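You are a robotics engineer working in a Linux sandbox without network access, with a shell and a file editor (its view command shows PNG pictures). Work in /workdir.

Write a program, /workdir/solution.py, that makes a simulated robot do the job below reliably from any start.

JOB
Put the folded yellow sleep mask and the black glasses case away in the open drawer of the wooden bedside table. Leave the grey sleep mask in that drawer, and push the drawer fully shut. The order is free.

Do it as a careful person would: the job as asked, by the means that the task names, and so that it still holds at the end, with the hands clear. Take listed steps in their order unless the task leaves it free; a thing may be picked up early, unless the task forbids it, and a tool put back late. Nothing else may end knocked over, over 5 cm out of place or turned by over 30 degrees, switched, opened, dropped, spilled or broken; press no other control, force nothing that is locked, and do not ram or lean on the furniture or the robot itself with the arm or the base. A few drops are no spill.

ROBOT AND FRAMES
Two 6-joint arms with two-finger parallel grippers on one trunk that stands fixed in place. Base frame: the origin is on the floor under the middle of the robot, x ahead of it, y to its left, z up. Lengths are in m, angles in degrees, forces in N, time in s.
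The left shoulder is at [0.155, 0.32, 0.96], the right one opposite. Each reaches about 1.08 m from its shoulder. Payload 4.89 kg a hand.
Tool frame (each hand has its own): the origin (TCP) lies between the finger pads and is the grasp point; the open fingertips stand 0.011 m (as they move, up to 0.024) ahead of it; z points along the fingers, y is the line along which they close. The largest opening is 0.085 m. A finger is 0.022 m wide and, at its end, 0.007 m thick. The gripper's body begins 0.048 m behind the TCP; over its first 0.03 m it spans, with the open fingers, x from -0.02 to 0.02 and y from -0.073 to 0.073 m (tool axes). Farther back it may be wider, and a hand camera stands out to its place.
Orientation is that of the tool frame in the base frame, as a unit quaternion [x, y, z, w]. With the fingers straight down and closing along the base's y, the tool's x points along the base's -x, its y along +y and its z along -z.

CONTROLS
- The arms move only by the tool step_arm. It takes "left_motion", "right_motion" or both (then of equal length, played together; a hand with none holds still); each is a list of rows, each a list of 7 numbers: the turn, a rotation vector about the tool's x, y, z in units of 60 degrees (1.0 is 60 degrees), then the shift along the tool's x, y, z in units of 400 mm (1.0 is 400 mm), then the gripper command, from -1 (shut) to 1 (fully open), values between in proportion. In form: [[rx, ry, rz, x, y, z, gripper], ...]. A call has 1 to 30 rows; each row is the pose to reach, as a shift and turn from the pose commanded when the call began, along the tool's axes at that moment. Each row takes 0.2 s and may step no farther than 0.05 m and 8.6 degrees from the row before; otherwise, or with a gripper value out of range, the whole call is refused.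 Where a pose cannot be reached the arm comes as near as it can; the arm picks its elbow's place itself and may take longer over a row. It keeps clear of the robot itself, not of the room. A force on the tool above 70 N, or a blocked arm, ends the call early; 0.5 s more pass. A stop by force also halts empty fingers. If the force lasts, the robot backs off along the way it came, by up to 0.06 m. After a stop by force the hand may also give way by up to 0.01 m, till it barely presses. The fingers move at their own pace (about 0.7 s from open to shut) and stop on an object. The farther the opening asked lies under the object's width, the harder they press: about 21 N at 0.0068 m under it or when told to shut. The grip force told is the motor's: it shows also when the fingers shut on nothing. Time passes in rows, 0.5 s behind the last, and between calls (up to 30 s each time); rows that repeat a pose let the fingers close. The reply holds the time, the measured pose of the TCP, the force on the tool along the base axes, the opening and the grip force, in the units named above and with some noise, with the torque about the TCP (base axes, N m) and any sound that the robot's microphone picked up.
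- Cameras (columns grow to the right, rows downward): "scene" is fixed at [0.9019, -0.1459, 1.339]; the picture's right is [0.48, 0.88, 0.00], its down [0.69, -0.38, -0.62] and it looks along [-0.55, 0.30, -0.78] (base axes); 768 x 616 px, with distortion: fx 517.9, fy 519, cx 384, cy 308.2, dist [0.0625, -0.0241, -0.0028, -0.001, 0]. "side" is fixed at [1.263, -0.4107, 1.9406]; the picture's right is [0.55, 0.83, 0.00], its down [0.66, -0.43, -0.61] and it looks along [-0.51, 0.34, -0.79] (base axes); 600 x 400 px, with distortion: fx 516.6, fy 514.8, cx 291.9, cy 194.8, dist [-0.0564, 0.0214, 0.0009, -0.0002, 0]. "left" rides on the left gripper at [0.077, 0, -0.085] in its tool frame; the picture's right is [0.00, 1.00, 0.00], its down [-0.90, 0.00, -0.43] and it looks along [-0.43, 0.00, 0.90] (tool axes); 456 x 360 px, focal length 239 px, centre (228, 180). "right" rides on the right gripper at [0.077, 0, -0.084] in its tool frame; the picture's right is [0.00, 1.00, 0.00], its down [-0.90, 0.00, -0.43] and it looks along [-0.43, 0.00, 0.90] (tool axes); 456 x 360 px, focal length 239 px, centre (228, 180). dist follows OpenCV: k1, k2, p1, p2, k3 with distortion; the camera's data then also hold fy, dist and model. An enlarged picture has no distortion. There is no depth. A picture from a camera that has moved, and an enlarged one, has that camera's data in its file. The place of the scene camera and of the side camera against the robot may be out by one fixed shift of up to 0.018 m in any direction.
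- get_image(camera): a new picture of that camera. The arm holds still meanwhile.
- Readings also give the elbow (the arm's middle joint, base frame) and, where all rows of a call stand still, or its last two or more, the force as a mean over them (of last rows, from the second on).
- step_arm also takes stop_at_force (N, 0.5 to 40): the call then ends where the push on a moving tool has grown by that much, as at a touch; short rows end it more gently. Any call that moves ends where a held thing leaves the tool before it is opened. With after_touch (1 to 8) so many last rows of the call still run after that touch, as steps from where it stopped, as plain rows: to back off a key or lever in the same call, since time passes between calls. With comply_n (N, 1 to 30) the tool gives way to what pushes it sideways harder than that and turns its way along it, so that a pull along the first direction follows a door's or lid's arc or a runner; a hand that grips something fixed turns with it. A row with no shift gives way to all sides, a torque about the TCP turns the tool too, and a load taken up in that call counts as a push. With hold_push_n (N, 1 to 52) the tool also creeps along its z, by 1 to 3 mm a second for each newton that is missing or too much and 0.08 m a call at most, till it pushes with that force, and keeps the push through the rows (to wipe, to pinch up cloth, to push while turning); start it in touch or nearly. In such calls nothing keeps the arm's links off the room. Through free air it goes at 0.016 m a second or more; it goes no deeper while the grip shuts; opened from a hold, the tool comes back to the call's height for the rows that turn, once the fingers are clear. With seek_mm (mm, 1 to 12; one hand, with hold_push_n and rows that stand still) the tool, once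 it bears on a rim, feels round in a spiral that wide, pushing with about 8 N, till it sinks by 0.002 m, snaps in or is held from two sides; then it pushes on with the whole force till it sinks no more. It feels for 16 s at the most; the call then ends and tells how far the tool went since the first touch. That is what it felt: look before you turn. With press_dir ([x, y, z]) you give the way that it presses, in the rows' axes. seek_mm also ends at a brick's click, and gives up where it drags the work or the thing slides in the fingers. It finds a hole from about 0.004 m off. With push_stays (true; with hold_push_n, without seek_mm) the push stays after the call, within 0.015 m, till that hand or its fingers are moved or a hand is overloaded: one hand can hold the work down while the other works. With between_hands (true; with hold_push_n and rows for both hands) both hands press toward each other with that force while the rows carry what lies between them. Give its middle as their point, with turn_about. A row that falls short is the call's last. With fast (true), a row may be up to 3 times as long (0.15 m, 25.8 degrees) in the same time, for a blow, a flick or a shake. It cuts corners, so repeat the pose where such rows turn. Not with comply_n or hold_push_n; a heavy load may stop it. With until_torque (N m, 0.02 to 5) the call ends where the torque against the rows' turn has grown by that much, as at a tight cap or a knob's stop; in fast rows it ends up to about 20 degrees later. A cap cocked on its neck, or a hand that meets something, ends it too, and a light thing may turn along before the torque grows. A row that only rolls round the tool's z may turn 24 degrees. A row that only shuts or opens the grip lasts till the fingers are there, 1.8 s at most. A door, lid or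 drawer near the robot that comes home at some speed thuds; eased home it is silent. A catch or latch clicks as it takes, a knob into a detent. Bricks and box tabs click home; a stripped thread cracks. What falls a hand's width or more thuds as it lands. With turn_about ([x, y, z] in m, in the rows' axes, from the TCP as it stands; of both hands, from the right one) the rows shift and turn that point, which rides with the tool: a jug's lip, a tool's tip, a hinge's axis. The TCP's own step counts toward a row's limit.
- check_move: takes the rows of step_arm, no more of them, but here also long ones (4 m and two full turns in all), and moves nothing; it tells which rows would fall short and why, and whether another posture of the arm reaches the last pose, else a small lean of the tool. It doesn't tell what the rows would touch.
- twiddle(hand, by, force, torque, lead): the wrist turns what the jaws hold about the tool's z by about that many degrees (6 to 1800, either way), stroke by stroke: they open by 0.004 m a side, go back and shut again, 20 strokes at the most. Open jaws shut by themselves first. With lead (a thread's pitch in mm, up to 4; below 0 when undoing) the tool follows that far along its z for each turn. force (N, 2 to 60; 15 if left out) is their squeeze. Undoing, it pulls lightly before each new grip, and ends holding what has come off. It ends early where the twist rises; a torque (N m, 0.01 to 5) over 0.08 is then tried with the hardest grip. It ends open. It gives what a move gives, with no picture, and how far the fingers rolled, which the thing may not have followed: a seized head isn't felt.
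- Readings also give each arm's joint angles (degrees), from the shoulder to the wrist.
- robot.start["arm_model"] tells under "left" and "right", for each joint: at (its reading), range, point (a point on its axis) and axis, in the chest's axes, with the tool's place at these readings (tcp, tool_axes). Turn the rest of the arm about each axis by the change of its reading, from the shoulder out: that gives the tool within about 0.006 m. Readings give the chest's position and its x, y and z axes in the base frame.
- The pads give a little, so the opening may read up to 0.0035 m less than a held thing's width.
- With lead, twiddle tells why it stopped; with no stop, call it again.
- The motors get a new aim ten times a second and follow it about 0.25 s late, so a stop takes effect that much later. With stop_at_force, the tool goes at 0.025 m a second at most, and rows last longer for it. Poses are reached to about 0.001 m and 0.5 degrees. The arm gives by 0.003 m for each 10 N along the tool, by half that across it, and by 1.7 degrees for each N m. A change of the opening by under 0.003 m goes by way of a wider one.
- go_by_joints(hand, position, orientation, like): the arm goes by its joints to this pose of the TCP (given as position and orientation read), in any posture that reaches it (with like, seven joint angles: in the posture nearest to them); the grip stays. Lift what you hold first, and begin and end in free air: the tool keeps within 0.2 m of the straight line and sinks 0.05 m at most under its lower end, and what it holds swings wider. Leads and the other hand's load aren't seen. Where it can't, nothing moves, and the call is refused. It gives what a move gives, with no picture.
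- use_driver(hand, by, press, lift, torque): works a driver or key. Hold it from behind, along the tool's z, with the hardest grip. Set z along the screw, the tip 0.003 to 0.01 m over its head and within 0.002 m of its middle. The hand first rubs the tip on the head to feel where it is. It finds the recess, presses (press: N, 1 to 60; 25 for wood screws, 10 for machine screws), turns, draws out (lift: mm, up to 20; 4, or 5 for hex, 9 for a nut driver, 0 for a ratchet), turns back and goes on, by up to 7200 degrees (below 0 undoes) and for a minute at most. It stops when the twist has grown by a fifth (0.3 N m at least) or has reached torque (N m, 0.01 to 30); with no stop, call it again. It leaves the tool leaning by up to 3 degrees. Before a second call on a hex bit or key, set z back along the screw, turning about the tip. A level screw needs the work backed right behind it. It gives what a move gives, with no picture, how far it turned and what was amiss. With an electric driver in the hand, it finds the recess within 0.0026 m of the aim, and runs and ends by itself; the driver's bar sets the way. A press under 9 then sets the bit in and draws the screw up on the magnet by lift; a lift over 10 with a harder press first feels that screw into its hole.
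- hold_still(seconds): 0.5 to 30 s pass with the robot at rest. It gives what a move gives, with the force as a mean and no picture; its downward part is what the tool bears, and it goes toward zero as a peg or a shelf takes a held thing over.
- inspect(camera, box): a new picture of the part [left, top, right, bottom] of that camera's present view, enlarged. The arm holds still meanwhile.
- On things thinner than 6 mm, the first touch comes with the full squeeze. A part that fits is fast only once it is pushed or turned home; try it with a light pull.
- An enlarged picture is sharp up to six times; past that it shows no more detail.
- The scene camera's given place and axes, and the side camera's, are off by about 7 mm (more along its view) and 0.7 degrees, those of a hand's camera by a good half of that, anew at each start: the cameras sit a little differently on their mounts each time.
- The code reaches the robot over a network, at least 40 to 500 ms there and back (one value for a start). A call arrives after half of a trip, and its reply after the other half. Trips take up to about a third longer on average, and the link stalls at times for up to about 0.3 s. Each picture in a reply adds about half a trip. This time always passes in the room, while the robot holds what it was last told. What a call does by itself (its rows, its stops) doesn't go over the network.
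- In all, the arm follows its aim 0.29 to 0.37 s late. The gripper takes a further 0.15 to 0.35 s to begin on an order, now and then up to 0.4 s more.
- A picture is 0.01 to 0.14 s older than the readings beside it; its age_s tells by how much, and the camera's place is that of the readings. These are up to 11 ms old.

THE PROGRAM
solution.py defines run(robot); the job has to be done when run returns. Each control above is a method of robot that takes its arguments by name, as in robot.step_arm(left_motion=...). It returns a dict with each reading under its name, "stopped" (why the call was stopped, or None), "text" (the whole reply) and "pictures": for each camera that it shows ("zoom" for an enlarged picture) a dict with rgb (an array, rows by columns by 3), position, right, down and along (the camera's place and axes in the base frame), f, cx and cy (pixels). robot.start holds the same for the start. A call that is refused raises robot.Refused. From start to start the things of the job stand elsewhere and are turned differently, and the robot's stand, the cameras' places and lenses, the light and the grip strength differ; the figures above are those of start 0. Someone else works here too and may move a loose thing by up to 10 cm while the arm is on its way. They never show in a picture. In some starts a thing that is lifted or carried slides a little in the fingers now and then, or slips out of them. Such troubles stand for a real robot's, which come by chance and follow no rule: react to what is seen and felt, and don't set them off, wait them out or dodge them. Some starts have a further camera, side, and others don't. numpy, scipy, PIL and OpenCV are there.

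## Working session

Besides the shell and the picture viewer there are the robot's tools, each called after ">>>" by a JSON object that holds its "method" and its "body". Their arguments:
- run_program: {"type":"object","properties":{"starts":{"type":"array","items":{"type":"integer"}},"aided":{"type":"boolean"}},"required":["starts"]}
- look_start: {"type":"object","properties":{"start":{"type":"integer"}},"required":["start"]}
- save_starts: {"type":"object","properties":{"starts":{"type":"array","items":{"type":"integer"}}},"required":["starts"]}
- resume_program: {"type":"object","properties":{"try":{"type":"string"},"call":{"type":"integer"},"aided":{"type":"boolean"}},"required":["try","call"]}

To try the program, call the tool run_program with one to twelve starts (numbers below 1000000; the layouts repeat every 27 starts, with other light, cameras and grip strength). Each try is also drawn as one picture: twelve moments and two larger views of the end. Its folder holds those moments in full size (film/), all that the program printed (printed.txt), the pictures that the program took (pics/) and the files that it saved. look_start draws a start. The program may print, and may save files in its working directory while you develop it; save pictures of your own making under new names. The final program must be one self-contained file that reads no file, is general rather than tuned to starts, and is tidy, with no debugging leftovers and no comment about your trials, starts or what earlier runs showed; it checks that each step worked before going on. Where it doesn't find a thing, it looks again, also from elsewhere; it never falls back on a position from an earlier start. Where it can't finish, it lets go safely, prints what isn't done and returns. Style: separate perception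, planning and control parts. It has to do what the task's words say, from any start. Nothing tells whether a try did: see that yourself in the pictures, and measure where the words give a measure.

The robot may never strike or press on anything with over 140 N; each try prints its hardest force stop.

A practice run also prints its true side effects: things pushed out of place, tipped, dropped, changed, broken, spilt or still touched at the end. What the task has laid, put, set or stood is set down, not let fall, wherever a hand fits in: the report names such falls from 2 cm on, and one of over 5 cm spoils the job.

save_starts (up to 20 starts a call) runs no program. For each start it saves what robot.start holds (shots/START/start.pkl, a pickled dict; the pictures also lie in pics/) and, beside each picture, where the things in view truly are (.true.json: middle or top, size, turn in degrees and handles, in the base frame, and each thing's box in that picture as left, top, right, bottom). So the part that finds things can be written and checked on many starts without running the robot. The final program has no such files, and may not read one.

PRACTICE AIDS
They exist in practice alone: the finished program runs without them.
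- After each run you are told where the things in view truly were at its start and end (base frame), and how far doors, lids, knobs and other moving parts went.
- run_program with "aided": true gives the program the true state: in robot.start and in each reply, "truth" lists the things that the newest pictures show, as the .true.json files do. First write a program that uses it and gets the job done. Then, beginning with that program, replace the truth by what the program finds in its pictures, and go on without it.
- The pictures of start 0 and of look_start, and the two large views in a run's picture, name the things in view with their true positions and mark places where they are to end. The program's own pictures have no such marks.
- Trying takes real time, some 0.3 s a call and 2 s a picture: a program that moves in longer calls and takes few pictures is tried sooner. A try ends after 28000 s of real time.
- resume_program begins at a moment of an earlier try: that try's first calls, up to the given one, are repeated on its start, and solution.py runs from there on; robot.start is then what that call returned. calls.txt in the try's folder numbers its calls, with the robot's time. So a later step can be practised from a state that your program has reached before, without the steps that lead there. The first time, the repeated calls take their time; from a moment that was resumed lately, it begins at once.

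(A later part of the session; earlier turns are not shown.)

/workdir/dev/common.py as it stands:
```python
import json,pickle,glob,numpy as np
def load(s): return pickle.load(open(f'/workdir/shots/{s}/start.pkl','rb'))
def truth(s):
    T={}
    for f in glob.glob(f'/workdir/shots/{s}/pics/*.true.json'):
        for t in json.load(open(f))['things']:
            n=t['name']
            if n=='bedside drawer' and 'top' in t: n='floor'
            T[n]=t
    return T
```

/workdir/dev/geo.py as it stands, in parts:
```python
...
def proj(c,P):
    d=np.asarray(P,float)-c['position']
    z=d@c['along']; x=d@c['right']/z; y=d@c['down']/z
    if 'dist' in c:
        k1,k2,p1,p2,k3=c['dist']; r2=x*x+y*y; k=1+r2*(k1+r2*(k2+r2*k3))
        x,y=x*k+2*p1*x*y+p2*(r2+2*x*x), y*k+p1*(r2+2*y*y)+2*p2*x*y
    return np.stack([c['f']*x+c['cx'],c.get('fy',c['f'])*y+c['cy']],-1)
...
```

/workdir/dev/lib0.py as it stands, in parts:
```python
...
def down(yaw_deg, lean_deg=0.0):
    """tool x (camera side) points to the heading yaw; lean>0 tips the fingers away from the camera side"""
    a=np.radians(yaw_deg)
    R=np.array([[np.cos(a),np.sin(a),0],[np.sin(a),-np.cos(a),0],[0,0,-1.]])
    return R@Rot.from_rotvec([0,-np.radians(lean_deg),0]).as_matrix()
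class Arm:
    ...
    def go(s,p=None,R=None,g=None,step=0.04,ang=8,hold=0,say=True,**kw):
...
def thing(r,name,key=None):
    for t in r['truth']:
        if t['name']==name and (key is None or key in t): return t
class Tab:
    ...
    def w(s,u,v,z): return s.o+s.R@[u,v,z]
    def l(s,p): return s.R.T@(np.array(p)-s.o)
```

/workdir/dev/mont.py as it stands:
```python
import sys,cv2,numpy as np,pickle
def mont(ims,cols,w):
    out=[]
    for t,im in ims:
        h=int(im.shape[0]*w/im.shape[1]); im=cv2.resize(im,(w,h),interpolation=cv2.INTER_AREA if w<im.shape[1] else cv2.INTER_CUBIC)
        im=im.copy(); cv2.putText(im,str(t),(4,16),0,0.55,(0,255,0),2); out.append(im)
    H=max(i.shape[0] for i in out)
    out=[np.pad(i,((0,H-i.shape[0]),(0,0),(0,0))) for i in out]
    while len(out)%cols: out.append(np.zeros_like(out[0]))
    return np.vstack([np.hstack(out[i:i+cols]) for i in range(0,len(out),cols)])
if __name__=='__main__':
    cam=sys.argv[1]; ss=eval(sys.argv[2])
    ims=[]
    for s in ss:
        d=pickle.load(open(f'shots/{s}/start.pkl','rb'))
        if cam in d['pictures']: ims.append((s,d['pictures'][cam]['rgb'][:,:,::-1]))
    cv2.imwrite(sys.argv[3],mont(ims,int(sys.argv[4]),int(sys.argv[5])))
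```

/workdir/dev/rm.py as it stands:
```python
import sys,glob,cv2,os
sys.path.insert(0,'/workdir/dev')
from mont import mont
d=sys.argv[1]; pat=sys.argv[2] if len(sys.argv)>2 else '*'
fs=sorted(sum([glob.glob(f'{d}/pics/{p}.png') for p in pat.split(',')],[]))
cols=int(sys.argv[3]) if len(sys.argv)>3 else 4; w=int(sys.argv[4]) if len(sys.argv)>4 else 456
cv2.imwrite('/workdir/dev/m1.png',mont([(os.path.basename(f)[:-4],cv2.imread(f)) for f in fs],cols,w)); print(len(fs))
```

View /workdir/dev/m1.png

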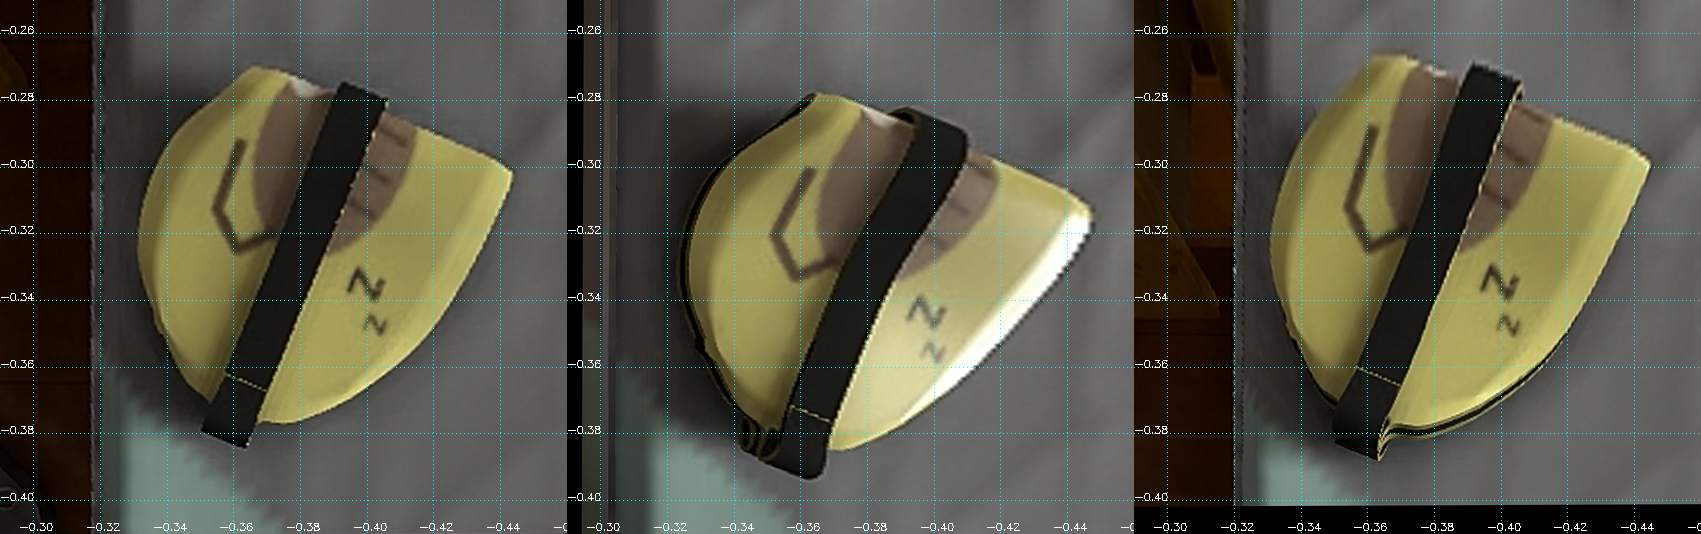

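View /workdir/dev/m2.png

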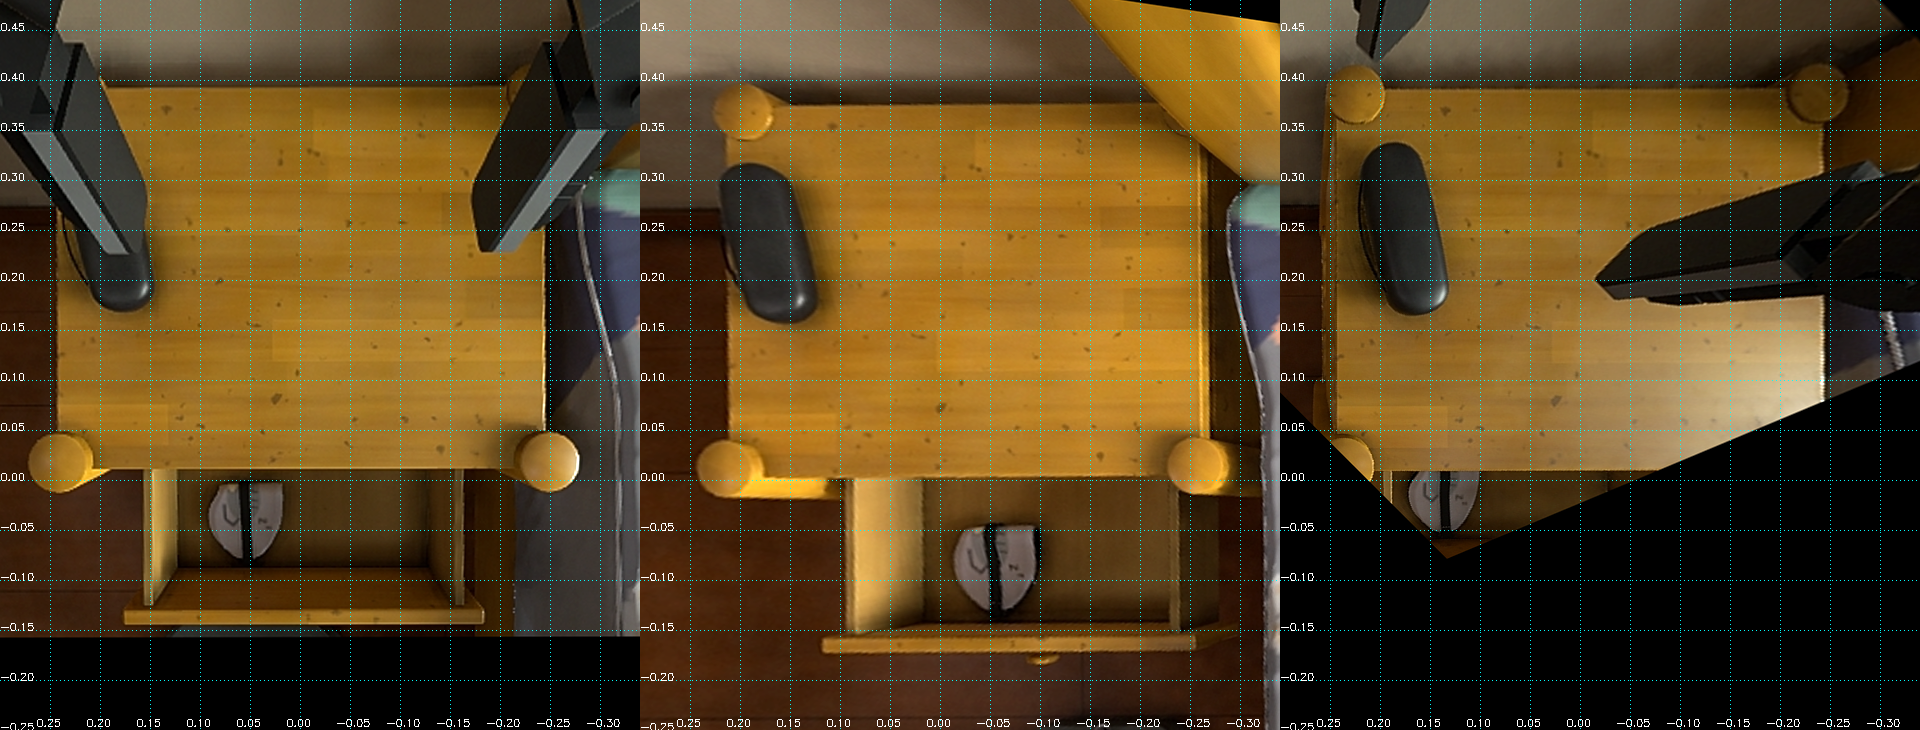

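```bash
cd /workdir; cat > dev/e2.py <<'E'
def run(robot):
    T=Tab(robot.start)
    L=Arm(robot,'left'); R=Arm(robot,'right')
    def shot(c):
        return robot.get_image(camera=c)
    def zoom(c,P,w=0.12):
        p=robot.start['pictures'][c]; d=P-p['position']; z=d@p['along']; x=p['cx']+p['f']*(d@p['right'])/z; y=p['cy']+p['f']*(d@p['down'])/z; h=w*p['f']/z
        r=robot.inspect(camera=c,box=[int(x-h),int(y-h*.8),int(x+h),int(y+h*.8)])
        m=thing(r,'yellow sleep mask')
        if m: print('   mask',np.round(T.l(m['centre']),3),[list(np.round(T.l(c),3).tolist()) for c in m['corners']],m['top_z'])
    ax=np.array([0.93,-0.37]) # tip -> fold
    c=np.array([-0.322,-0.384])
    yaw=T.yaw+180+np.degrees(np.arctan2(ax[1],ax[0]))
    # probe the bed
    R.go(T.w(-0.2,-0.42,0.53),down(yaw),g=1,hold=2)
    R.go(T.w(-0.2,-0.42,0.47),stop_at_force=3)
    R.go(R.p+[0,0,-0.01],stop_at_force=10)
    R.go(T.w(-0.2,-0.42,0.56))
    R.go(T.w(*c,0.56),hold=2); shot('right')
    R.go(T.w(*c,0.47),stop_at_force=3); shot('right'); zoom('scene',T.w(*c,0.51))
    R.go(hold=8,hold_push_n=8); shot('right'); zoom('scene',T.w(*c,0.51))
    R.go(g=0.3,hold=2); shot('right'); zoom('scene',T.w(*c,0.51))
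    R.go(g=-0.3,hold=2); shot('right'); zoom('scene',T.w(*c,0.51))
    R.go(g=-1,hold=2); shot('right'); zoom('scene',T.w(*c,0.51))
    R.go(R.p+[0,0,0.06],step=0.015,hold=2); shot('right'); zoom('scene',T.w(*c,0.54))
    robot.hold_still(seconds=3); shot('right'); zoom('scene',T.w(*c,0.54))
E
cat dev/lib0.py dev/e2.py > solution.py
```

```text
(no output)
```

>>> {"method": "run_program", "body": {"starts": [5], "aided": true}}

```text
start 5: the program crashed; ended at 14 s after 9 calls; force stops 0; side effects: mask yellow is still touched; picture: runs/004_start5/film.png
truly, at the start (base frame, m): yellow sleep mask middle [0.506, -0.169, 0.498]; bedside drawer top [0.476, 0.329, 0.307], turned -45.0 degrees; glasses case middle [0.614, 0.41, 0.493], turned -123.0 degrees; bedside drawer middle [0.458, 0.311, 0.338], slid to 0.198 (shut 0.0, open 0.27)
truly, at the end (base frame, m): yellow sleep mask middle [0.506, -0.169, 0.497]; bedside drawer top [0.476, 0.329, 0.307], turned -45.0 degrees; glasses case middle [0.614, 0.41, 0.493], turned -123.0 degrees; bedside drawer middle [0.458, 0.311, 0.338], slid to 0.198 (shut 0.0, open 0.27)
truly, parts that move: bedside drawer slides from 0 (shut) to 270 (open) mm: 198 at the start, 198 to 198 on the way, 198 at the end
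right t 2.4 p [0.6322, -0.109, 0.5298] err [ 0.6  0.4 -0.2] F [0.4, -0.3, 0.3] w 0.0852 0.1 q [16.7, 65.8, 0.0, 91.8, 157.8, 90.2, -6.5] stop None
right t 4.8 p [0.6313, -0.1096, 0.501] err [-0.3 -0.2 31. ] F [0.8, -0.1, 0.0] w 0.0852 0.5 q [16.7, 69.4, 0.0, 90.0, 159.5, 90.1, -6.6] stop stopped in row 2 (right hand): the force on the tool changed by as much as was asked; the commanded pose now lies on the row's line, as far along as the tool got
right t 6.2 p [0.6312, -0.1094, 0.501] err [-0.1  0.2 10. ] F [-0.7, 0.4, -0.2] w 0.0852 0.6 q [16.7, 69.4, 0.0, 90.0, 159.4, 90.1, -6.6] stop stopped in row 1 (right hand): the force on the tool changed by as much as was asked; the commanded pose now lies on the row's line, as far along as the tool got
right t 7.5 p [0.6317, -0.1095, 0.5599] err [ 0.1 -0.1 -0.1] F [0.8, -0.4, -0.9] w 0.0852 0.0 q [16.6, 62.0, 0.0, 93.8, 155.9, 90.0, -6.6] stop None
right t 9.7 p [0.5195, -0.1702, 0.5598] err [-0.3  0.  -0.2] F [-0.3, -0.3, 0.4] w 0.0852 0.1 q [13.7, 57.1, 0.0, 115.7, 172.9, 90.0, -9.6] stop None
right t 13.5 p [0.5201, -0.1703, 0.5069] err [ 0.3 -0.1 36.9] F [0.6, 0.0, 1.5] w 0.0852 0.6 q [13.6, 64.9, 0.0, 112.0, 176.9, 89.8, -9.7] stop stopped in row 3 (right hand): the force on the tool changed by as much as was asked; the commanded pose now lies on the row's line, as far along as the tool got
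Traceback (most recent call last):
  File "solution.py", line 65, in run
    R.go(T.w(*c,0.47),stop_at_force=3); shot('right'); zoom('scene',T.w(*c,0.51))
                                                       ~~~~^^^^^^^^^^^^^^^^^^^^^^
  File "solution.py", line 53, in zoom
    r=robot.inspect(camera=c,box=[int(x-h),int(y-h*.8),int(x+h),int(y+h*.8)])
Refused: 652 is not a number from 0 to 616
```

```bash
cd /workdir; cat >> dev/lib0.py <<'E'
def zoom(robot,c,P,w=0.12):
    p=robot.start['pictures'][c]; H,W=p['rgb'].shape[:2]; d=P-p['position']; z=d@p['along']; x=p['cx']+p['f']*(d@p['right'])/z; y=p['cy']+p['f']*(d@p['down'])/z; h=w*p['f']/z
    x=np.clip(x,h,W-h); y=np.clip(y,h*.8,H-h*.8)
    return robot.inspect(camera=c,box=[int(x-h),int(y-h*.8),int(x+h),int(y+h*.8)])
def showmask(T,r):
    m=thing(r,'yellow sleep mask')
    if m: print('   mask',np.round(T.l(m['centre']),3),[list(np.round(T.l(c),3).tolist()) for c in m['corners']],m['top_z'])
E
cat > dev/e2.py <<'E'
def run(robot):
    T=Tab(robot.start)
    L=Arm(robot,'left'); R=Arm(robot,'right')
    ax=np.array([0.93,-0.37]) # tip -> fold
    c=np.array([-0.322,-0.384])
    def see(z=0.51):
        robot.get_image(camera='right'); showmask(T,zoom(robot,'scene',T.w(*c,z)))
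    yaw=T.yaw+180+np.degrees(np.arctan2(ax[1],ax[0]))
    R.go(T.w(*c,0.56),down(yaw),hold=2); see()
    R.go(T.w(*c,0.47),stop_at_force=3); see()
    R.go(hold=8,hold_push_n=8); see()
    R.go(g=0.3,hold=2); see()
    R.go(g=-0.3,hold=2); see()
    R.go(g=-1,hold=2); see()
    R.go(R.p+[0,0,0.06],step=0.015,hold=2); see(0.54)
    robot.hold_still(seconds=3); see(0.54)
E
cat dev/lib0.py dev/e2.py > solution.py
```

```text
(no output)
```

>>> {"method": "run_program", "body": {"starts": [1], "aided": true}}

```text
start 1: the program ran to its end; ended at 24 s after 24 calls; force stops 1, the hardest at 70 N; side effects: mask yellow is still touched; picture: runs/005_start1/film.png
truly, at the start (base frame, m): yellow sleep mask middle [0.506, -0.24, 0.498]; bedside drawer top [0.476, 0.258, 0.307], turned -45.0 degrees; glasses case middle [0.69, 0.259, 0.493], turned -161.0 degrees; bedside drawer middle [0.458, 0.24, 0.338], slid to 0.198 (shut 0.0, open 0.27)
truly, at the end (base frame, m): yellow sleep mask middle [0.512, -0.245, 0.562]; bedside drawer top [0.476, 0.258, 0.307], turned -45.0 degrees; glasses case middle [0.69, 0.259, 0.493], turned -161.0 degrees; bedside drawer middle [0.458, 0.24, 0.338], slid to 0.198 (shut 0.0, open 0.27)
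truly, parts that move: bedside drawer slides from 0 (shut) to 270 (open) mm: 198 at the start, 198 to 198 on the way, 198 at the end
right t 2.5 p [0.5208, -0.2407, 0.5599] err [ 1.   0.5 -0.1] F [0.7, 0.3, 0.3] w 0.0851 0.2 q [5.6, 56.7, 0.0, 120.3, 177.0, 90.0, -17.9] stop None
   mask [-0.331 -0.373  0.498] [[-0.274, -0.36, 0.5], [-0.335, -0.325, 0.493], [-0.387, -0.358, 0.5], [-0.305, -0.436, 0.5]] 0.51
right t 6.2 p [0.5201, -0.2407, 0.5067] err [ 0.3  0.5 36.7] F [0.0, -0.6, 2.6] w 0.0851 0.5 q [5.4, 64.8, 0.0, 116.6, 181.3, 89.8, -18.0] stop stopped in row 3 (right hand): the force on the tool changed by as much as was asked; the commanded pose now lies on the row's line, as far along as the tool got
   mask [-0.332 -0.373  0.497] [[-0.272, -0.36, 0.497], [-0.335, -0.325, 0.493], [-0.387, -0.357, 0.497], [-0.304, -0.436, 0.5]] 0.509
right t 9.3 p [0.52, -0.2408, 0.5047] err [-0.1 -0.1 -2. ] F [-0.8, 1.2, 7.7] w 0.0855 1.0 q [5.2, 65.1, 0.0, 116.4, 181.4, 89.4, -18.2] stop None
   mask [-0.332 -0.373  0.497] [[-0.272, -0.36, 0.497], [-0.335, -0.325, 0.493], [-0.387, -0.357, 0.497], [-0.304, -0.436, 0.5]] 0.509
right t 12.4 p [0.5212, -0.2389, 0.5124] err [1.2 1.9 7.7] F [-4.4, 5.3, 28.3] w 0.0576 9.7 q [4.8, 64.0, 0.0, 116.8, 180.3, 88.2, -18.6] stop None
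   mask [-0.332 -0.378  0.503] [[-0.274, -0.369, 0.496], [-0.337, -0.335, 0.493], [-0.388, -0.366, 0.5], [-0.305, -0.433, 0.497]] 0.521
right t 15.2 p [0.522, -0.2393, 0.5163] err [ 0.8 -0.4  3.9] F [-10.3, 1.2, 59.8] w 0.0309 7.8 q [4.9, 63.4, 0.0, 117.0, 180.2, 88.6, -18.2] stop None
   mask [-0.331 -0.379  0.506] [[-0.279, -0.381, 0.493], [-0.378, -0.354, 0.513], [-0.387, -0.372, 0.511], [-0.304, -0.421, 0.496]] 0.53
right t 17.2 p [0.5227, -0.2417, 0.5189] err [ 0.7 -2.4  2.6] F [-0.9, -1.5, 12.4] w 0.0089 41.4 q [4.9, 63.1, 0.0, 117.3, 180.3, 89.0, -18.6] stop stopped in row 1 (right hand): the force on the tool passed its limit at 70 N (the readings are from after the stop); the commanded pose is now the measured one
   mask [-0.331 -0.382  0.508] [[-0.284, -0.385, 0.495], [-0.377, -0.356, 0.517], [-0.385, -0.378, 0.513], [-0.301, -0.414, 0.504]] 0.535
right t 19.6 p [0.5228, -0.2413, 0.5759] err [ 0.1  0.4 -3. ] F [-0.1, 0.3, -0.9] w 0.0089 42.3 q [4.9, 54.2, 0.0, 121.1, 175.3, 89.0, -18.6] stop None
   mask [-0.33  -0.381  0.562] [[-0.28, -0.389, 0.571], [-0.38, -0.353, 0.57], [-0.384, -0.373, 0.566], [-0.3, -0.413, 0.56]] 0.591
   mask [-0.33  -0.381  0.562] [[-0.28, -0.389, 0.571], [-0.38, -0.353, 0.57], [-0.384, -0.373, 0.566], [-0.3, -0.413, 0.56]] 0.591
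```

```bash
cd /workdir; python3 dev/rm.py runs/005_start1 '0[0-9][1-9]*,0[1-9]0*' 4 456
```

```text
16
```

View /workdir/dev/m1.png

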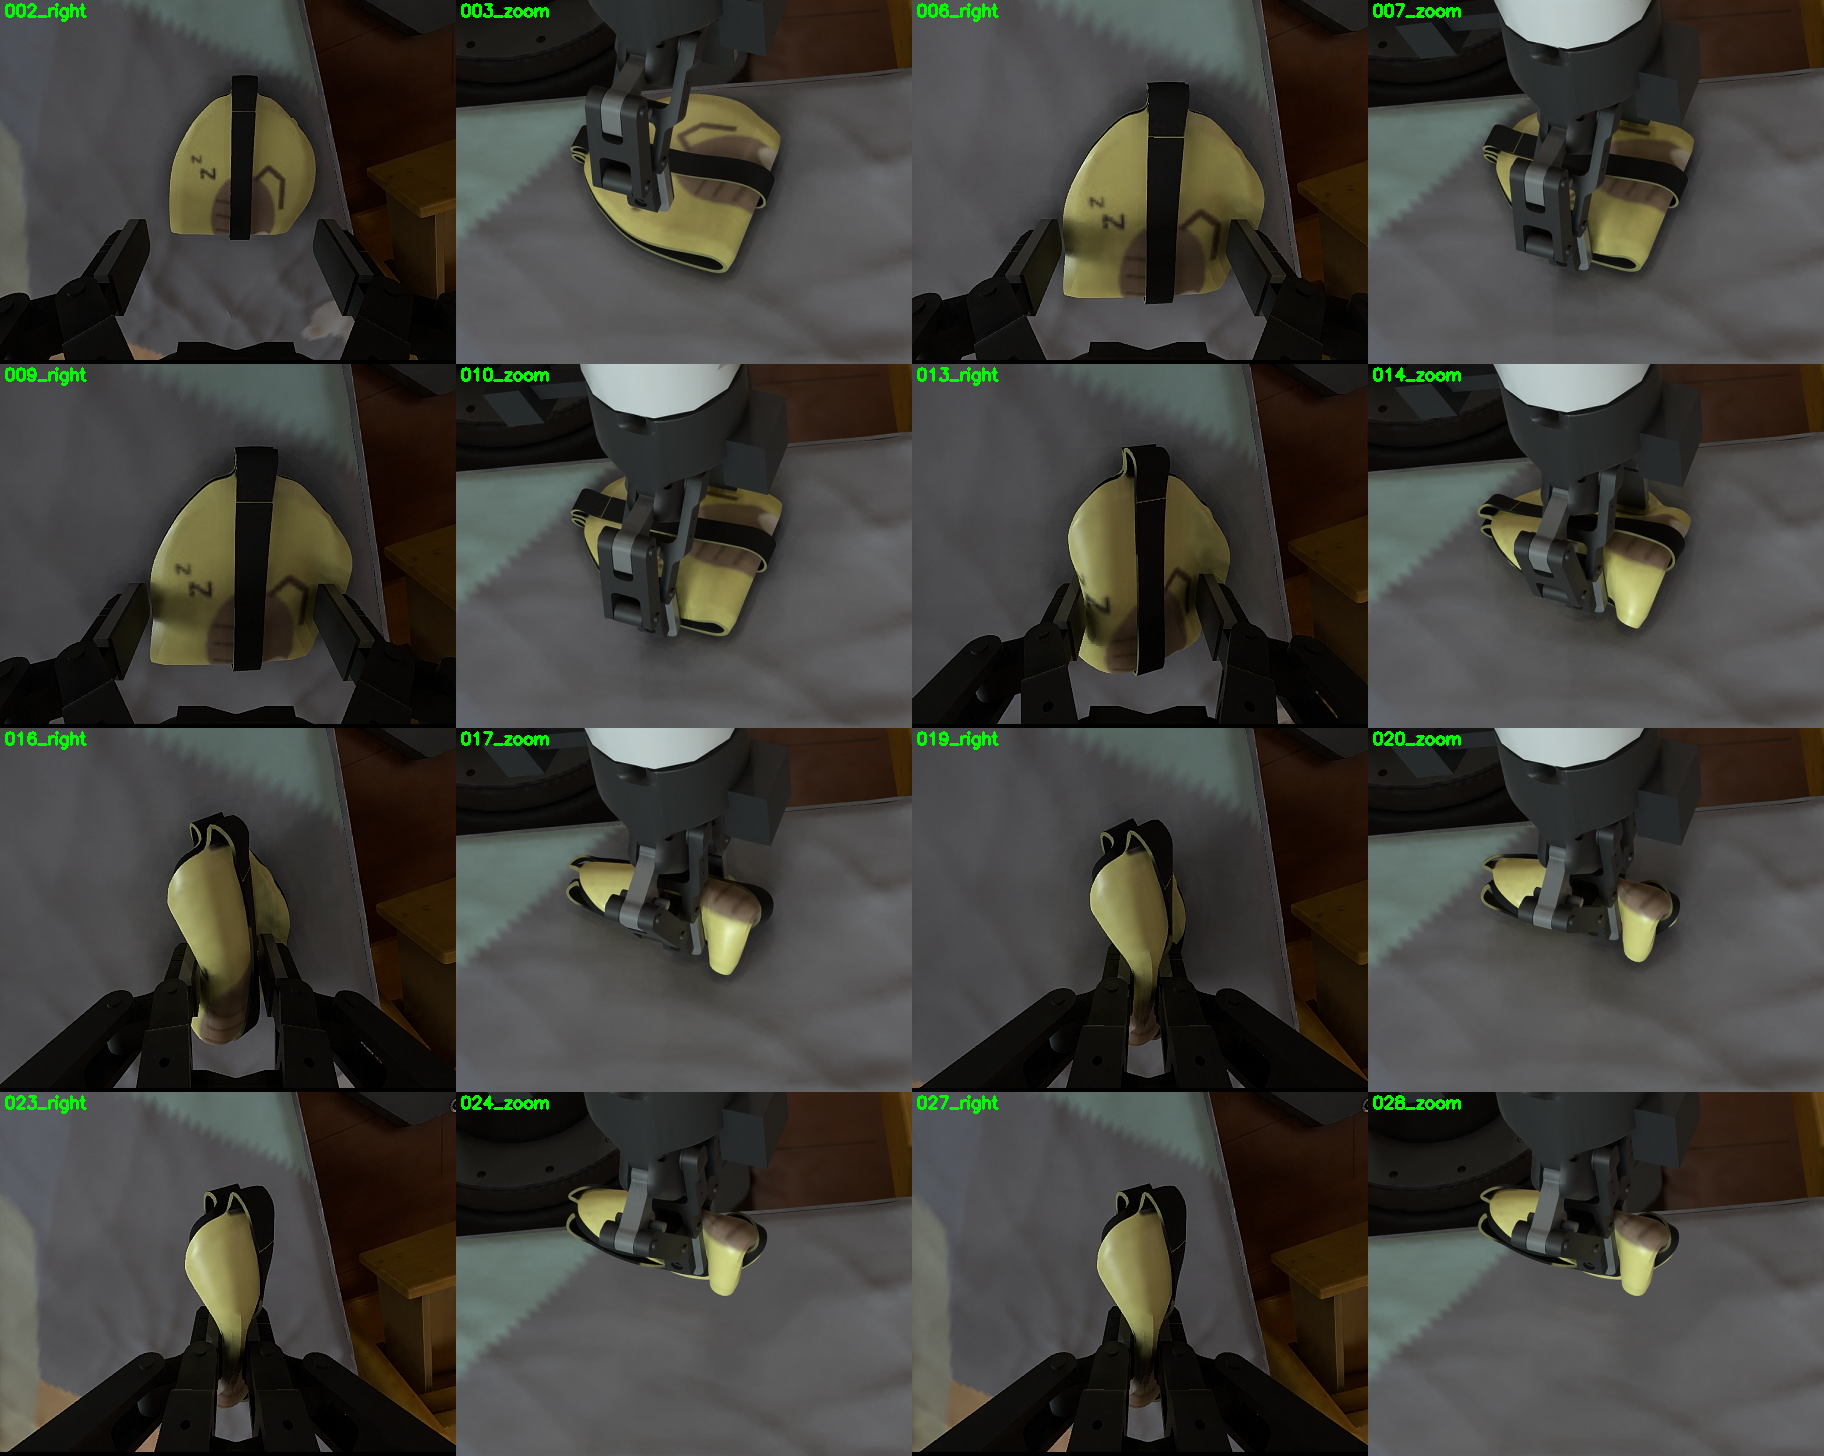

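```bash
cd /workdir; python3 - <<'E'
import sys; sys.path.insert(0,'dev')
from common import *
from scipy.spatial.transform import Rotation as Rot
for s in range(40):
    d=load(s); o=[]
    for h in('left','right'):
        R=Rot.from_quat(d[h+'_orientation']).as_matrix(); c=d['pictures'][h]
        o.append(f"{np.round(R.T@(c['position']-d[h+'_position']),3)} {np.round(R.T@c['along'],2)} f{c['f']} {c['rgb'].shape[:2]} {'dist' in c}")
    print(s,o[0],'|',o[1][:30],d['pictures']['scene']['rgb'].shape[:2],d['pictures']['scene']['f'],d['pictures']['side']['rgb'].shape[:2])
E
```

```text
0 [ 0.077  0.001 -0.084] [-0.43  0.    0.9 ] f239.2 (360, 456) False | [ 0.076 -0.    -0.085] [-0.43  (616, 768) 517.9 (400, 600)
1 [ 0.077 -0.    -0.084] [-0.43  0.    0.9 ] f239.2 (360, 456) False | [ 0.077  0.    -0.085] [-0.43  (616, 768) 584.4 (400, 600)
2 [ 0.078 -0.001 -0.084] [-0.43 -0.    0.9 ] f239.2 (360, 456) False | [ 0.077  0.    -0.085] [-0.43  (616, 768) 588.7 (400, 600)
3 [ 0.077 -0.001 -0.084] [-0.43  0.    0.9 ] f239.2 (360, 456) False | [ 0.077  0.    -0.085] [-0.43  (616, 768) 809.8 (400, 600)
4 [ 0.078  0.    -0.084] [-0.43  0.    0.9 ] f239.2 (360, 456) False | [ 0.077  0.    -0.085] [-0.43  (616, 768) 701.7 (400, 600)
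5 [ 0.077  0.001 -0.084] [-0.43 -0.    0.9 ] f239.2 (360, 456) False | [ 0.077 -0.    -0.085] [-0.43  (616, 768) 755.2 (400, 600)
6 [ 0.077  0.    -0.084] [-0.43  0.    0.9 ] f239.2 (360, 456) False | [ 0.077 -0.    -0.085] [-0.43  (616, 768) 784.1 (400, 600)
7 [ 0.077  0.001 -0.084] [-0.43 -0.    0.9 ] f239.2 (360, 456) False | [ 0.077  0.    -0.085] [-0.43  (616, 768) 560.5 (400, 600)
8 [ 0.077  0.001 -0.084] [-0.43  0.    0.9 ] f239.2 (360, 456) False | [ 0.077 -0.    -0.085] [-0.43  (616, 768) 812.8 (400, 600)
9 [ 0.076  0.    -0.084] [-0.43  0.    0.9 ] f239.2 (360, 456) False | [ 0.078 -0.    -0.085] [-0.43  (616, 768) 776.3 (400, 600)
10 [ 0.077  0.    -0.084] [-0.43  0.    0.9 ] f239.2 (360, 456) False | [ 0.077 -0.    -0.085] [-0.43  (616, 768) 745.9 (400, 600)
11 [ 0.077 -0.001 -0.084] [-0.43 -0.    0.9 ] f239.2 (360, 456) False | [ 0.077  0.    -0.085] [-0.43  (616, 768) 664.2 (400, 600)
12 [ 0.077 -0.001 -0.084] [-0.43  0.    0.9 ] f239.2 (360, 456) False | [ 0.077  0.    -0.085] [-0.43  (616, 768) 812.8 (400, 600)
13 [ 0.076  0.    -0.084] [-0.43  0.    0.9 ] f239.2 (360, 456) False | [ 0.077 -0.    -0.085] [-0.43  (616, 768) 812.8 (400, 600)
14 [ 0.076  0.    -0.084] [-0.43  0.    0.9 ] f239.2 (360, 456) False | [ 0.077 -0.    -0.085] [-0.43  (616, 768) 559.4 (400, 600)
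15 [ 0.077  0.001 -0.084] [-0.43  0.    0.9 ] f239.2 (360, 456) False | [ 0.077 -0.    -0.085] [-0.43  (616, 768) 812.8 (400, 600)
16 [ 0.078 -0.    -0.084] [-0.43  0.    0.9 ] f239.2 (360, 456) False | [ 0.076 -0.    -0.085] [-0.43  (616, 768) 630.4 (400, 600)
17 [ 0.077  0.001 -0.084] [-0.43 -0.    0.9 ] f239.2 (360, 456) False | [ 0.077 -0.    -0.085] [-0.43  (616, 768) 724.6 (400, 600)
18 [ 0.076  0.    -0.084] [-0.43 -0.    0.9 ] f239.2 (360, 456) False | [ 0.077 -0.    -0.085] [-0.43  (616, 768) 628.9 (400, 600)
19 [ 0.077 -0.001 -0.084] [-0.43 -0.    0.9 ] f239.2 (360, 456) False | [ 0.076  0.    -0.083] [-0.43  (616, 768) 778.9 (400, 600)
20 [ 0.077 -0.    -0.084] [-0.43 -0.    0.9 ] f239.2 (360, 456) False | [ 0.077  0.    -0.085] [-0.43  (616, 768) 582.2 (400, 600)
21 [ 0.077  0.    -0.084] [-0.43  0.    0.9 ] f239.2 (360, 456) False | [ 0.077  0.    -0.085] [-0.43  (616, 768) 561.1 (400, 600)
22 [ 0.077 -0.001 -0.084] [-0.43  0.    0.9 ] f239.2 (360, 456) False | [ 0.077 -0.    -0.085] [-0.43  (616, 768) 540.2 (400, 600)
23 [ 0.077 -0.001 -0.084] [-0.43 -0.    0.9 ] f239.2 (360, 456) False | [ 0.077  0.    -0.085] [-0.43  (616, 768) 686.6 (400, 600)
24 [ 0.077 -0.    -0.084] [-0.43  0.    0.9 ] f239.2 (360, 456) False | [ 0.077  0.    -0.085] [-0.43  (616, 768) 636.4 (400, 600)
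25 [ 0.077 -0.001 -0.084] [-0.43 -0.    0.9 ] f239.2 (360, 456) False | [ 0.077  0.    -0.085] [-0.43  (616, 768) 704.9 (400, 600)
26 [ 0.077 -0.001 -0.084] [-0.43 -0.    0.9 ] f239.2 (360, 456) False | [ 0.077  0.    -0.085] [-0.43  (616, 768) 637.3 (400, 600)
27 [ 0.077 -0.001 -0.084] [-0.43  0.    0.9 ] f239.2 (360, 456) False | [ 0.077  0.    -0.085] [-0.43  (616, 768) 587.0 (400, 600)
28 [ 0.076  0.001 -0.084] [-0.43  0.    0.9 ] f239.2 (360, 456) False | [ 0.077 -0.    -0.085] [-0.43  (616, 768) 576.6 (400, 600)
29 [ 0.078 -0.    -0.084] [-0.43  0.    0.9 ] f239.2 (360, 456) False | [ 0.077  0.    -0.085] [-0.43  (616, 768) 719.6 (400, 600)
30 [ 0.077 -0.001 -0.084] [-0.43 -0.    0.9 ] f239.2 (360, 456) False | [ 0.077  0.    -0.085] [-0.43  (616, 768) 549.6 (400, 600)
31 [ 0.076  0.001 -0.084] [-0.43  0.    0.9 ] f239.2 (360, 456) False | [ 0.077 -0.    -0.085] [-0.43  (616, 768) 691.7 (400, 600)
32 [ 0.077 -0.001 -0.084] [-0.43  0.    0.9 ] f239.2 (360, 456) False | [ 0.077  0.    -0.085] [-0.43  (616, 768) 677.8 (400, 600)
33 [ 0.077 -0.    -0.084] [-0.43  0.    0.9 ] f239.2 (360, 456) False | [ 0.077  0.    -0.085] [-0.43  (616, 768) 812.8 (400, 600)
34 [ 0.078 -0.001 -0.084] [-0.43  0.    0.9 ] f239.2 (360, 456) False | [ 0.076  0.    -0.085] [-0.43  (616, 768) 810.8 (400, 600)
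35 [ 0.078 -0.    -0.084] [-0.43  0.    0.9 ] f239.2 (360, 456) False | [ 0.078  0.    -0.085] [-0.43  (616, 768) 530.1 (400, 600)
36 [ 0.077  0.001 -0.084] [-0.43 -0.    0.9 ] f239.2 (360, 456) False | [ 0.077  0.    -0.085] [-0.43  (616, 768) 710.7 (400, 600)
37 [ 0.077  0.    -0.084] [-0.43 -0.    0.9 ] f239.2 (360, 456) False | [ 0.077  0.    -0.085] [-0.43  (616, 768) 560.8 (400, 600)
38 [ 0.079  0.    -0.083] [-0.43 -0.    0.9 ] f239.2 (360, 456) False | [ 0.077 -0.    -0.085] [-0.43  (616, 768) 717.3 (400, 600)
39 [ 0.077  0.001 -0.084] [-0.43 -0.    0.9 ] f239.2 (360, 456) False | [ 0.077 -0.    -0.085] [-0.43  (616, 768) 571.3 (400, 600)
```

```bash
cd /workdir; cat > dev/e3.py <<'E'
def run(robot):
    T=Tab(robot.start)
    L=Arm(robot,'left'); R=Arm(robot,'right')
    sc=robot.start['pictures']['scene']
    out=[]
    P=np.array([0.60,-0.12,0.80])
    d=sc['position']-P; a=np.degrees(np.arctan2(d[1],d[0]))
    print(a)
    def see():
        r=zoom(robot,'scene',P+[0,0,0.09],0.19); out.append(r)
    for yaw,g in [(a+180,1),(a+180,0.6),(a+180,-1),(a+270,-1),(a+270,1)]:
        for k in range(2): R.go(P,down(yaw),g=g,hold=3)
        see()
    pickle.dump(out,open('e3.pkl','wb'))
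E
cat dev/lib0.py dev/e3.py > solution.py
```

```text
(no output)
```

>>> {"method": "run_program", "body": {"starts": [16], "aided": true}}

```text
start 16: the program ran to its end; ended at 20 s after 15 calls; force stops 0; side effects: none; picture: runs/006_start16/film.png
truly, at the start (base frame, m): yellow sleep mask middle [0.506, -0.169, 0.498]; bedside drawer top [0.476, 0.329, 0.307], turned -45.0 degrees; glasses case middle [0.504, 0.464, 0.493], turned 102.0 degrees; bedside drawer middle [0.458, 0.311, 0.338], slid to 0.198 (shut 0.0, open 0.27)
truly, at the end (base frame, m): yellow sleep mask middle [0.506, -0.169, 0.498]; bedside drawer top [0.476, 0.329, 0.307], turned -45.0 degrees; glasses case middle [0.504, 0.464, 0.493], turned 102.0 degrees; bedside drawer middle [0.458, 0.311, 0.338], slid to 0.198 (shut 0.0, open 0.27)
truly, parts that move: bedside drawer slides from 0 (shut) to 270 (open) mm: 198 at the start, 198 to 198 on the way, 198 at the end
-36.74914802584968
right t 2.4 p [0.6, -0.1206, 0.7996] err [ 0.  -0.6 -0.4] F [0.0, 0.3, 0.5] w 0.0851 0.1 q [16.4, 32.1, 0.0, 103.1, 135.3, 89.8, 53.0] stop None
right t 3.9 p [0.6, -0.1205, 0.8] err [ 0.  -0.5  0. ] F [-0.8, -1.0, -0.4] w 0.0851 0.2 q [16.5, 32.2, 0.0, 102.8, 134.8, 90.1, 53.4] stop None
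right t 5.6 p [0.6007, -0.1196, 0.8004] err [0.7 0.4 0.4] F [-0.8, 0.2, 0.4] w 0.0685 0.1 q [16.6, 32.3, 0.0, 102.6, 134.7, 90.1, 53.5] stop None
right t 7.1 p [0.6006, -0.1195, 0.8005] err [0.6 0.5 0.5] F [0.7, 0.0, -0.1] w 0.0685 0.0 q [16.7, 32.2, 0.0, 102.8, 135.1, 90.5, 53.1] stop None
right t 9.5 p [0.5997, -0.1204, 0.7993] err [-0.3 -0.4 -0.7] F [0.0, -0.8, 0.1] w 0.0 25.8 q [16.3, 32.1, 0.0, 103.3, 135.6, 89.6, 53.2] stop None
right t 11.0 p [0.5998, -0.1202, 0.8002] err [-0.2 -0.2  0.2] F [-1.1, 0.4, 0.5] w 0.0 25.7 q [16.5, 32.1, 0.0, 102.9, 134.8, 89.9, 53.4] stop None
right t 14.9 p [0.5987, -0.1196, 0.8] err [-1.3  0.4  0. ] F [-0.2, -0.4, 0.3] w 0.0 26.2 q [16.7, 32.1, 0.0, 103.2, 135.4, 90.2, -37.0] stop None
right t 16.5 p [0.601, -0.12, 0.7999] err [ 1.   0.  -0.1] F [0.0, 1.7, 0.0] w 0.0 26.0 q [16.6, 32.2, 0.0, 102.9, 135.3, 90.2, -36.6] stop None
right t 18.1 p [0.5996, -0.1198, 0.8005] err [-0.4  0.2  0.5] F [0.1, 0.0, 0.1] w 0.0851 0.1 q [16.5, 32.1, 0.0, 102.9, 134.9, 89.8, -36.7] stop None
right t 19.6 p [0.5996, -0.1198, 0.8005] err [-0.4  0.2  0.5] F [-0.2, 0.1, 0.1] w 0.0851 0.0 q [16.5, 32.1, 0.0, 102.9, 134.9, 89.8, -36.7] stop None
```

```bash
cd /workdir/dev; cat > /tmp/a.py <<'E'
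from geo import *
import pickle
from scipy.spatial.transform import Rotation as Rot
out=pickle.load(open('../runs/006_start16/e3.pkl','rb'))
ims=[]
for i,r in enumerate(out[:4]):
    c=r['pictures']['zoom']; p=np.array(r['right_position']); R=Rot.from_quat(r['right_orientation']).as_matrix()
    ax=R[:,1] if i<3 else R[:,0]
    res=0.0005
    A,Z=np.meshgrid(np.arange(-0.12,0.12,res),np.arange(-0.26,0.06,res))
    P=p+A[...,None]*ax+Z[...,None]*R[:,2]
    px=(proj(c,P)-0.5).astype(np.float32)
    im=cv2.remap(c['rgb'][:,:,::-1],px[...,0],px[...,1],cv2.INTER_CUBIC)
    im=(255*(im/255.)**0.55).astype(np.uint8)
    for z in np.arange(-0.26,0.06,0.02):
        y=int(round((z+0.26)/res)); im[y:y+1,::4]=(255,255,0); cv2.putText(im,'%.2f'%z,(0,y),0,0.35,(255,255,255),1)
    for a in np.arange(-0.12,0.12,0.02):
        x=int(round((a+0.12)/res)); im[::4,x:x+1]=(255,255,0); cv2.putText(im,'%.2f'%a,(x-14,im.shape[0]-4),0,0.35,(255,255,255),1)
    ims.append(im)
cv2.imwrite('m1.png',np.hstack(ims))
E
PYTHONPATH=. python3 /tmp/a.py
```

```text
Traceback (most recent call last):
  File "/tmp/a.py", line 1, in <module>
    from geo import *
  File "/workdir/dev/geo.py", line 1, in <module>
    import numpy as np,cv2,json,glob,os
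ModuleNotFoundError: No module named 'cv2'
```

View /workdir/dev/m1.png

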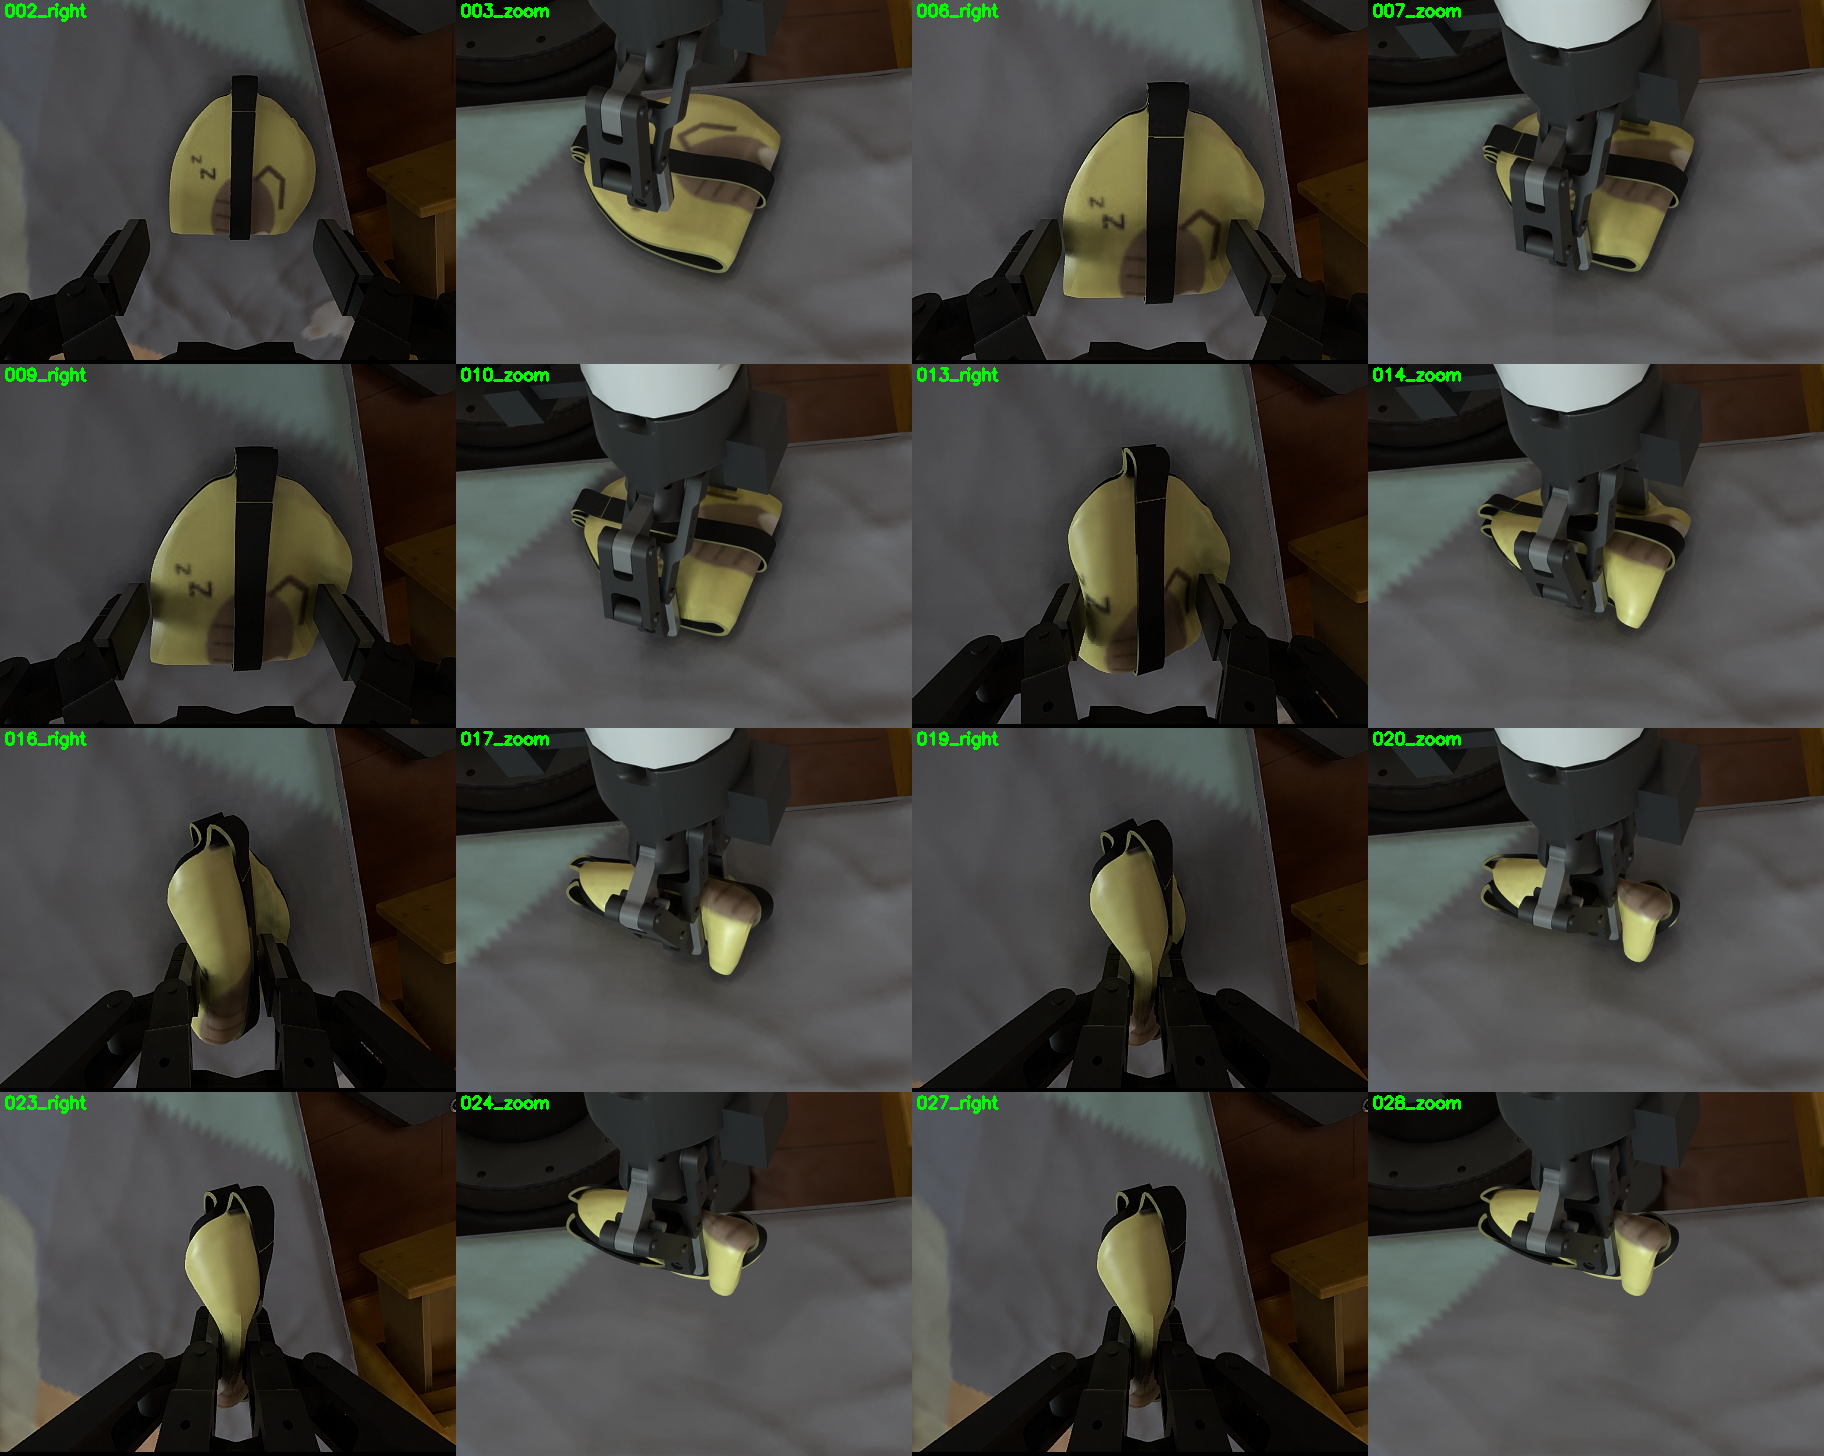

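```bash
cd /workdir/dev; python3 - < /tmp/a.py
```

```text
Traceback (most recent call last):
  File "<stdin>", line 7, in <module>
KeyError: 'right_position'
```

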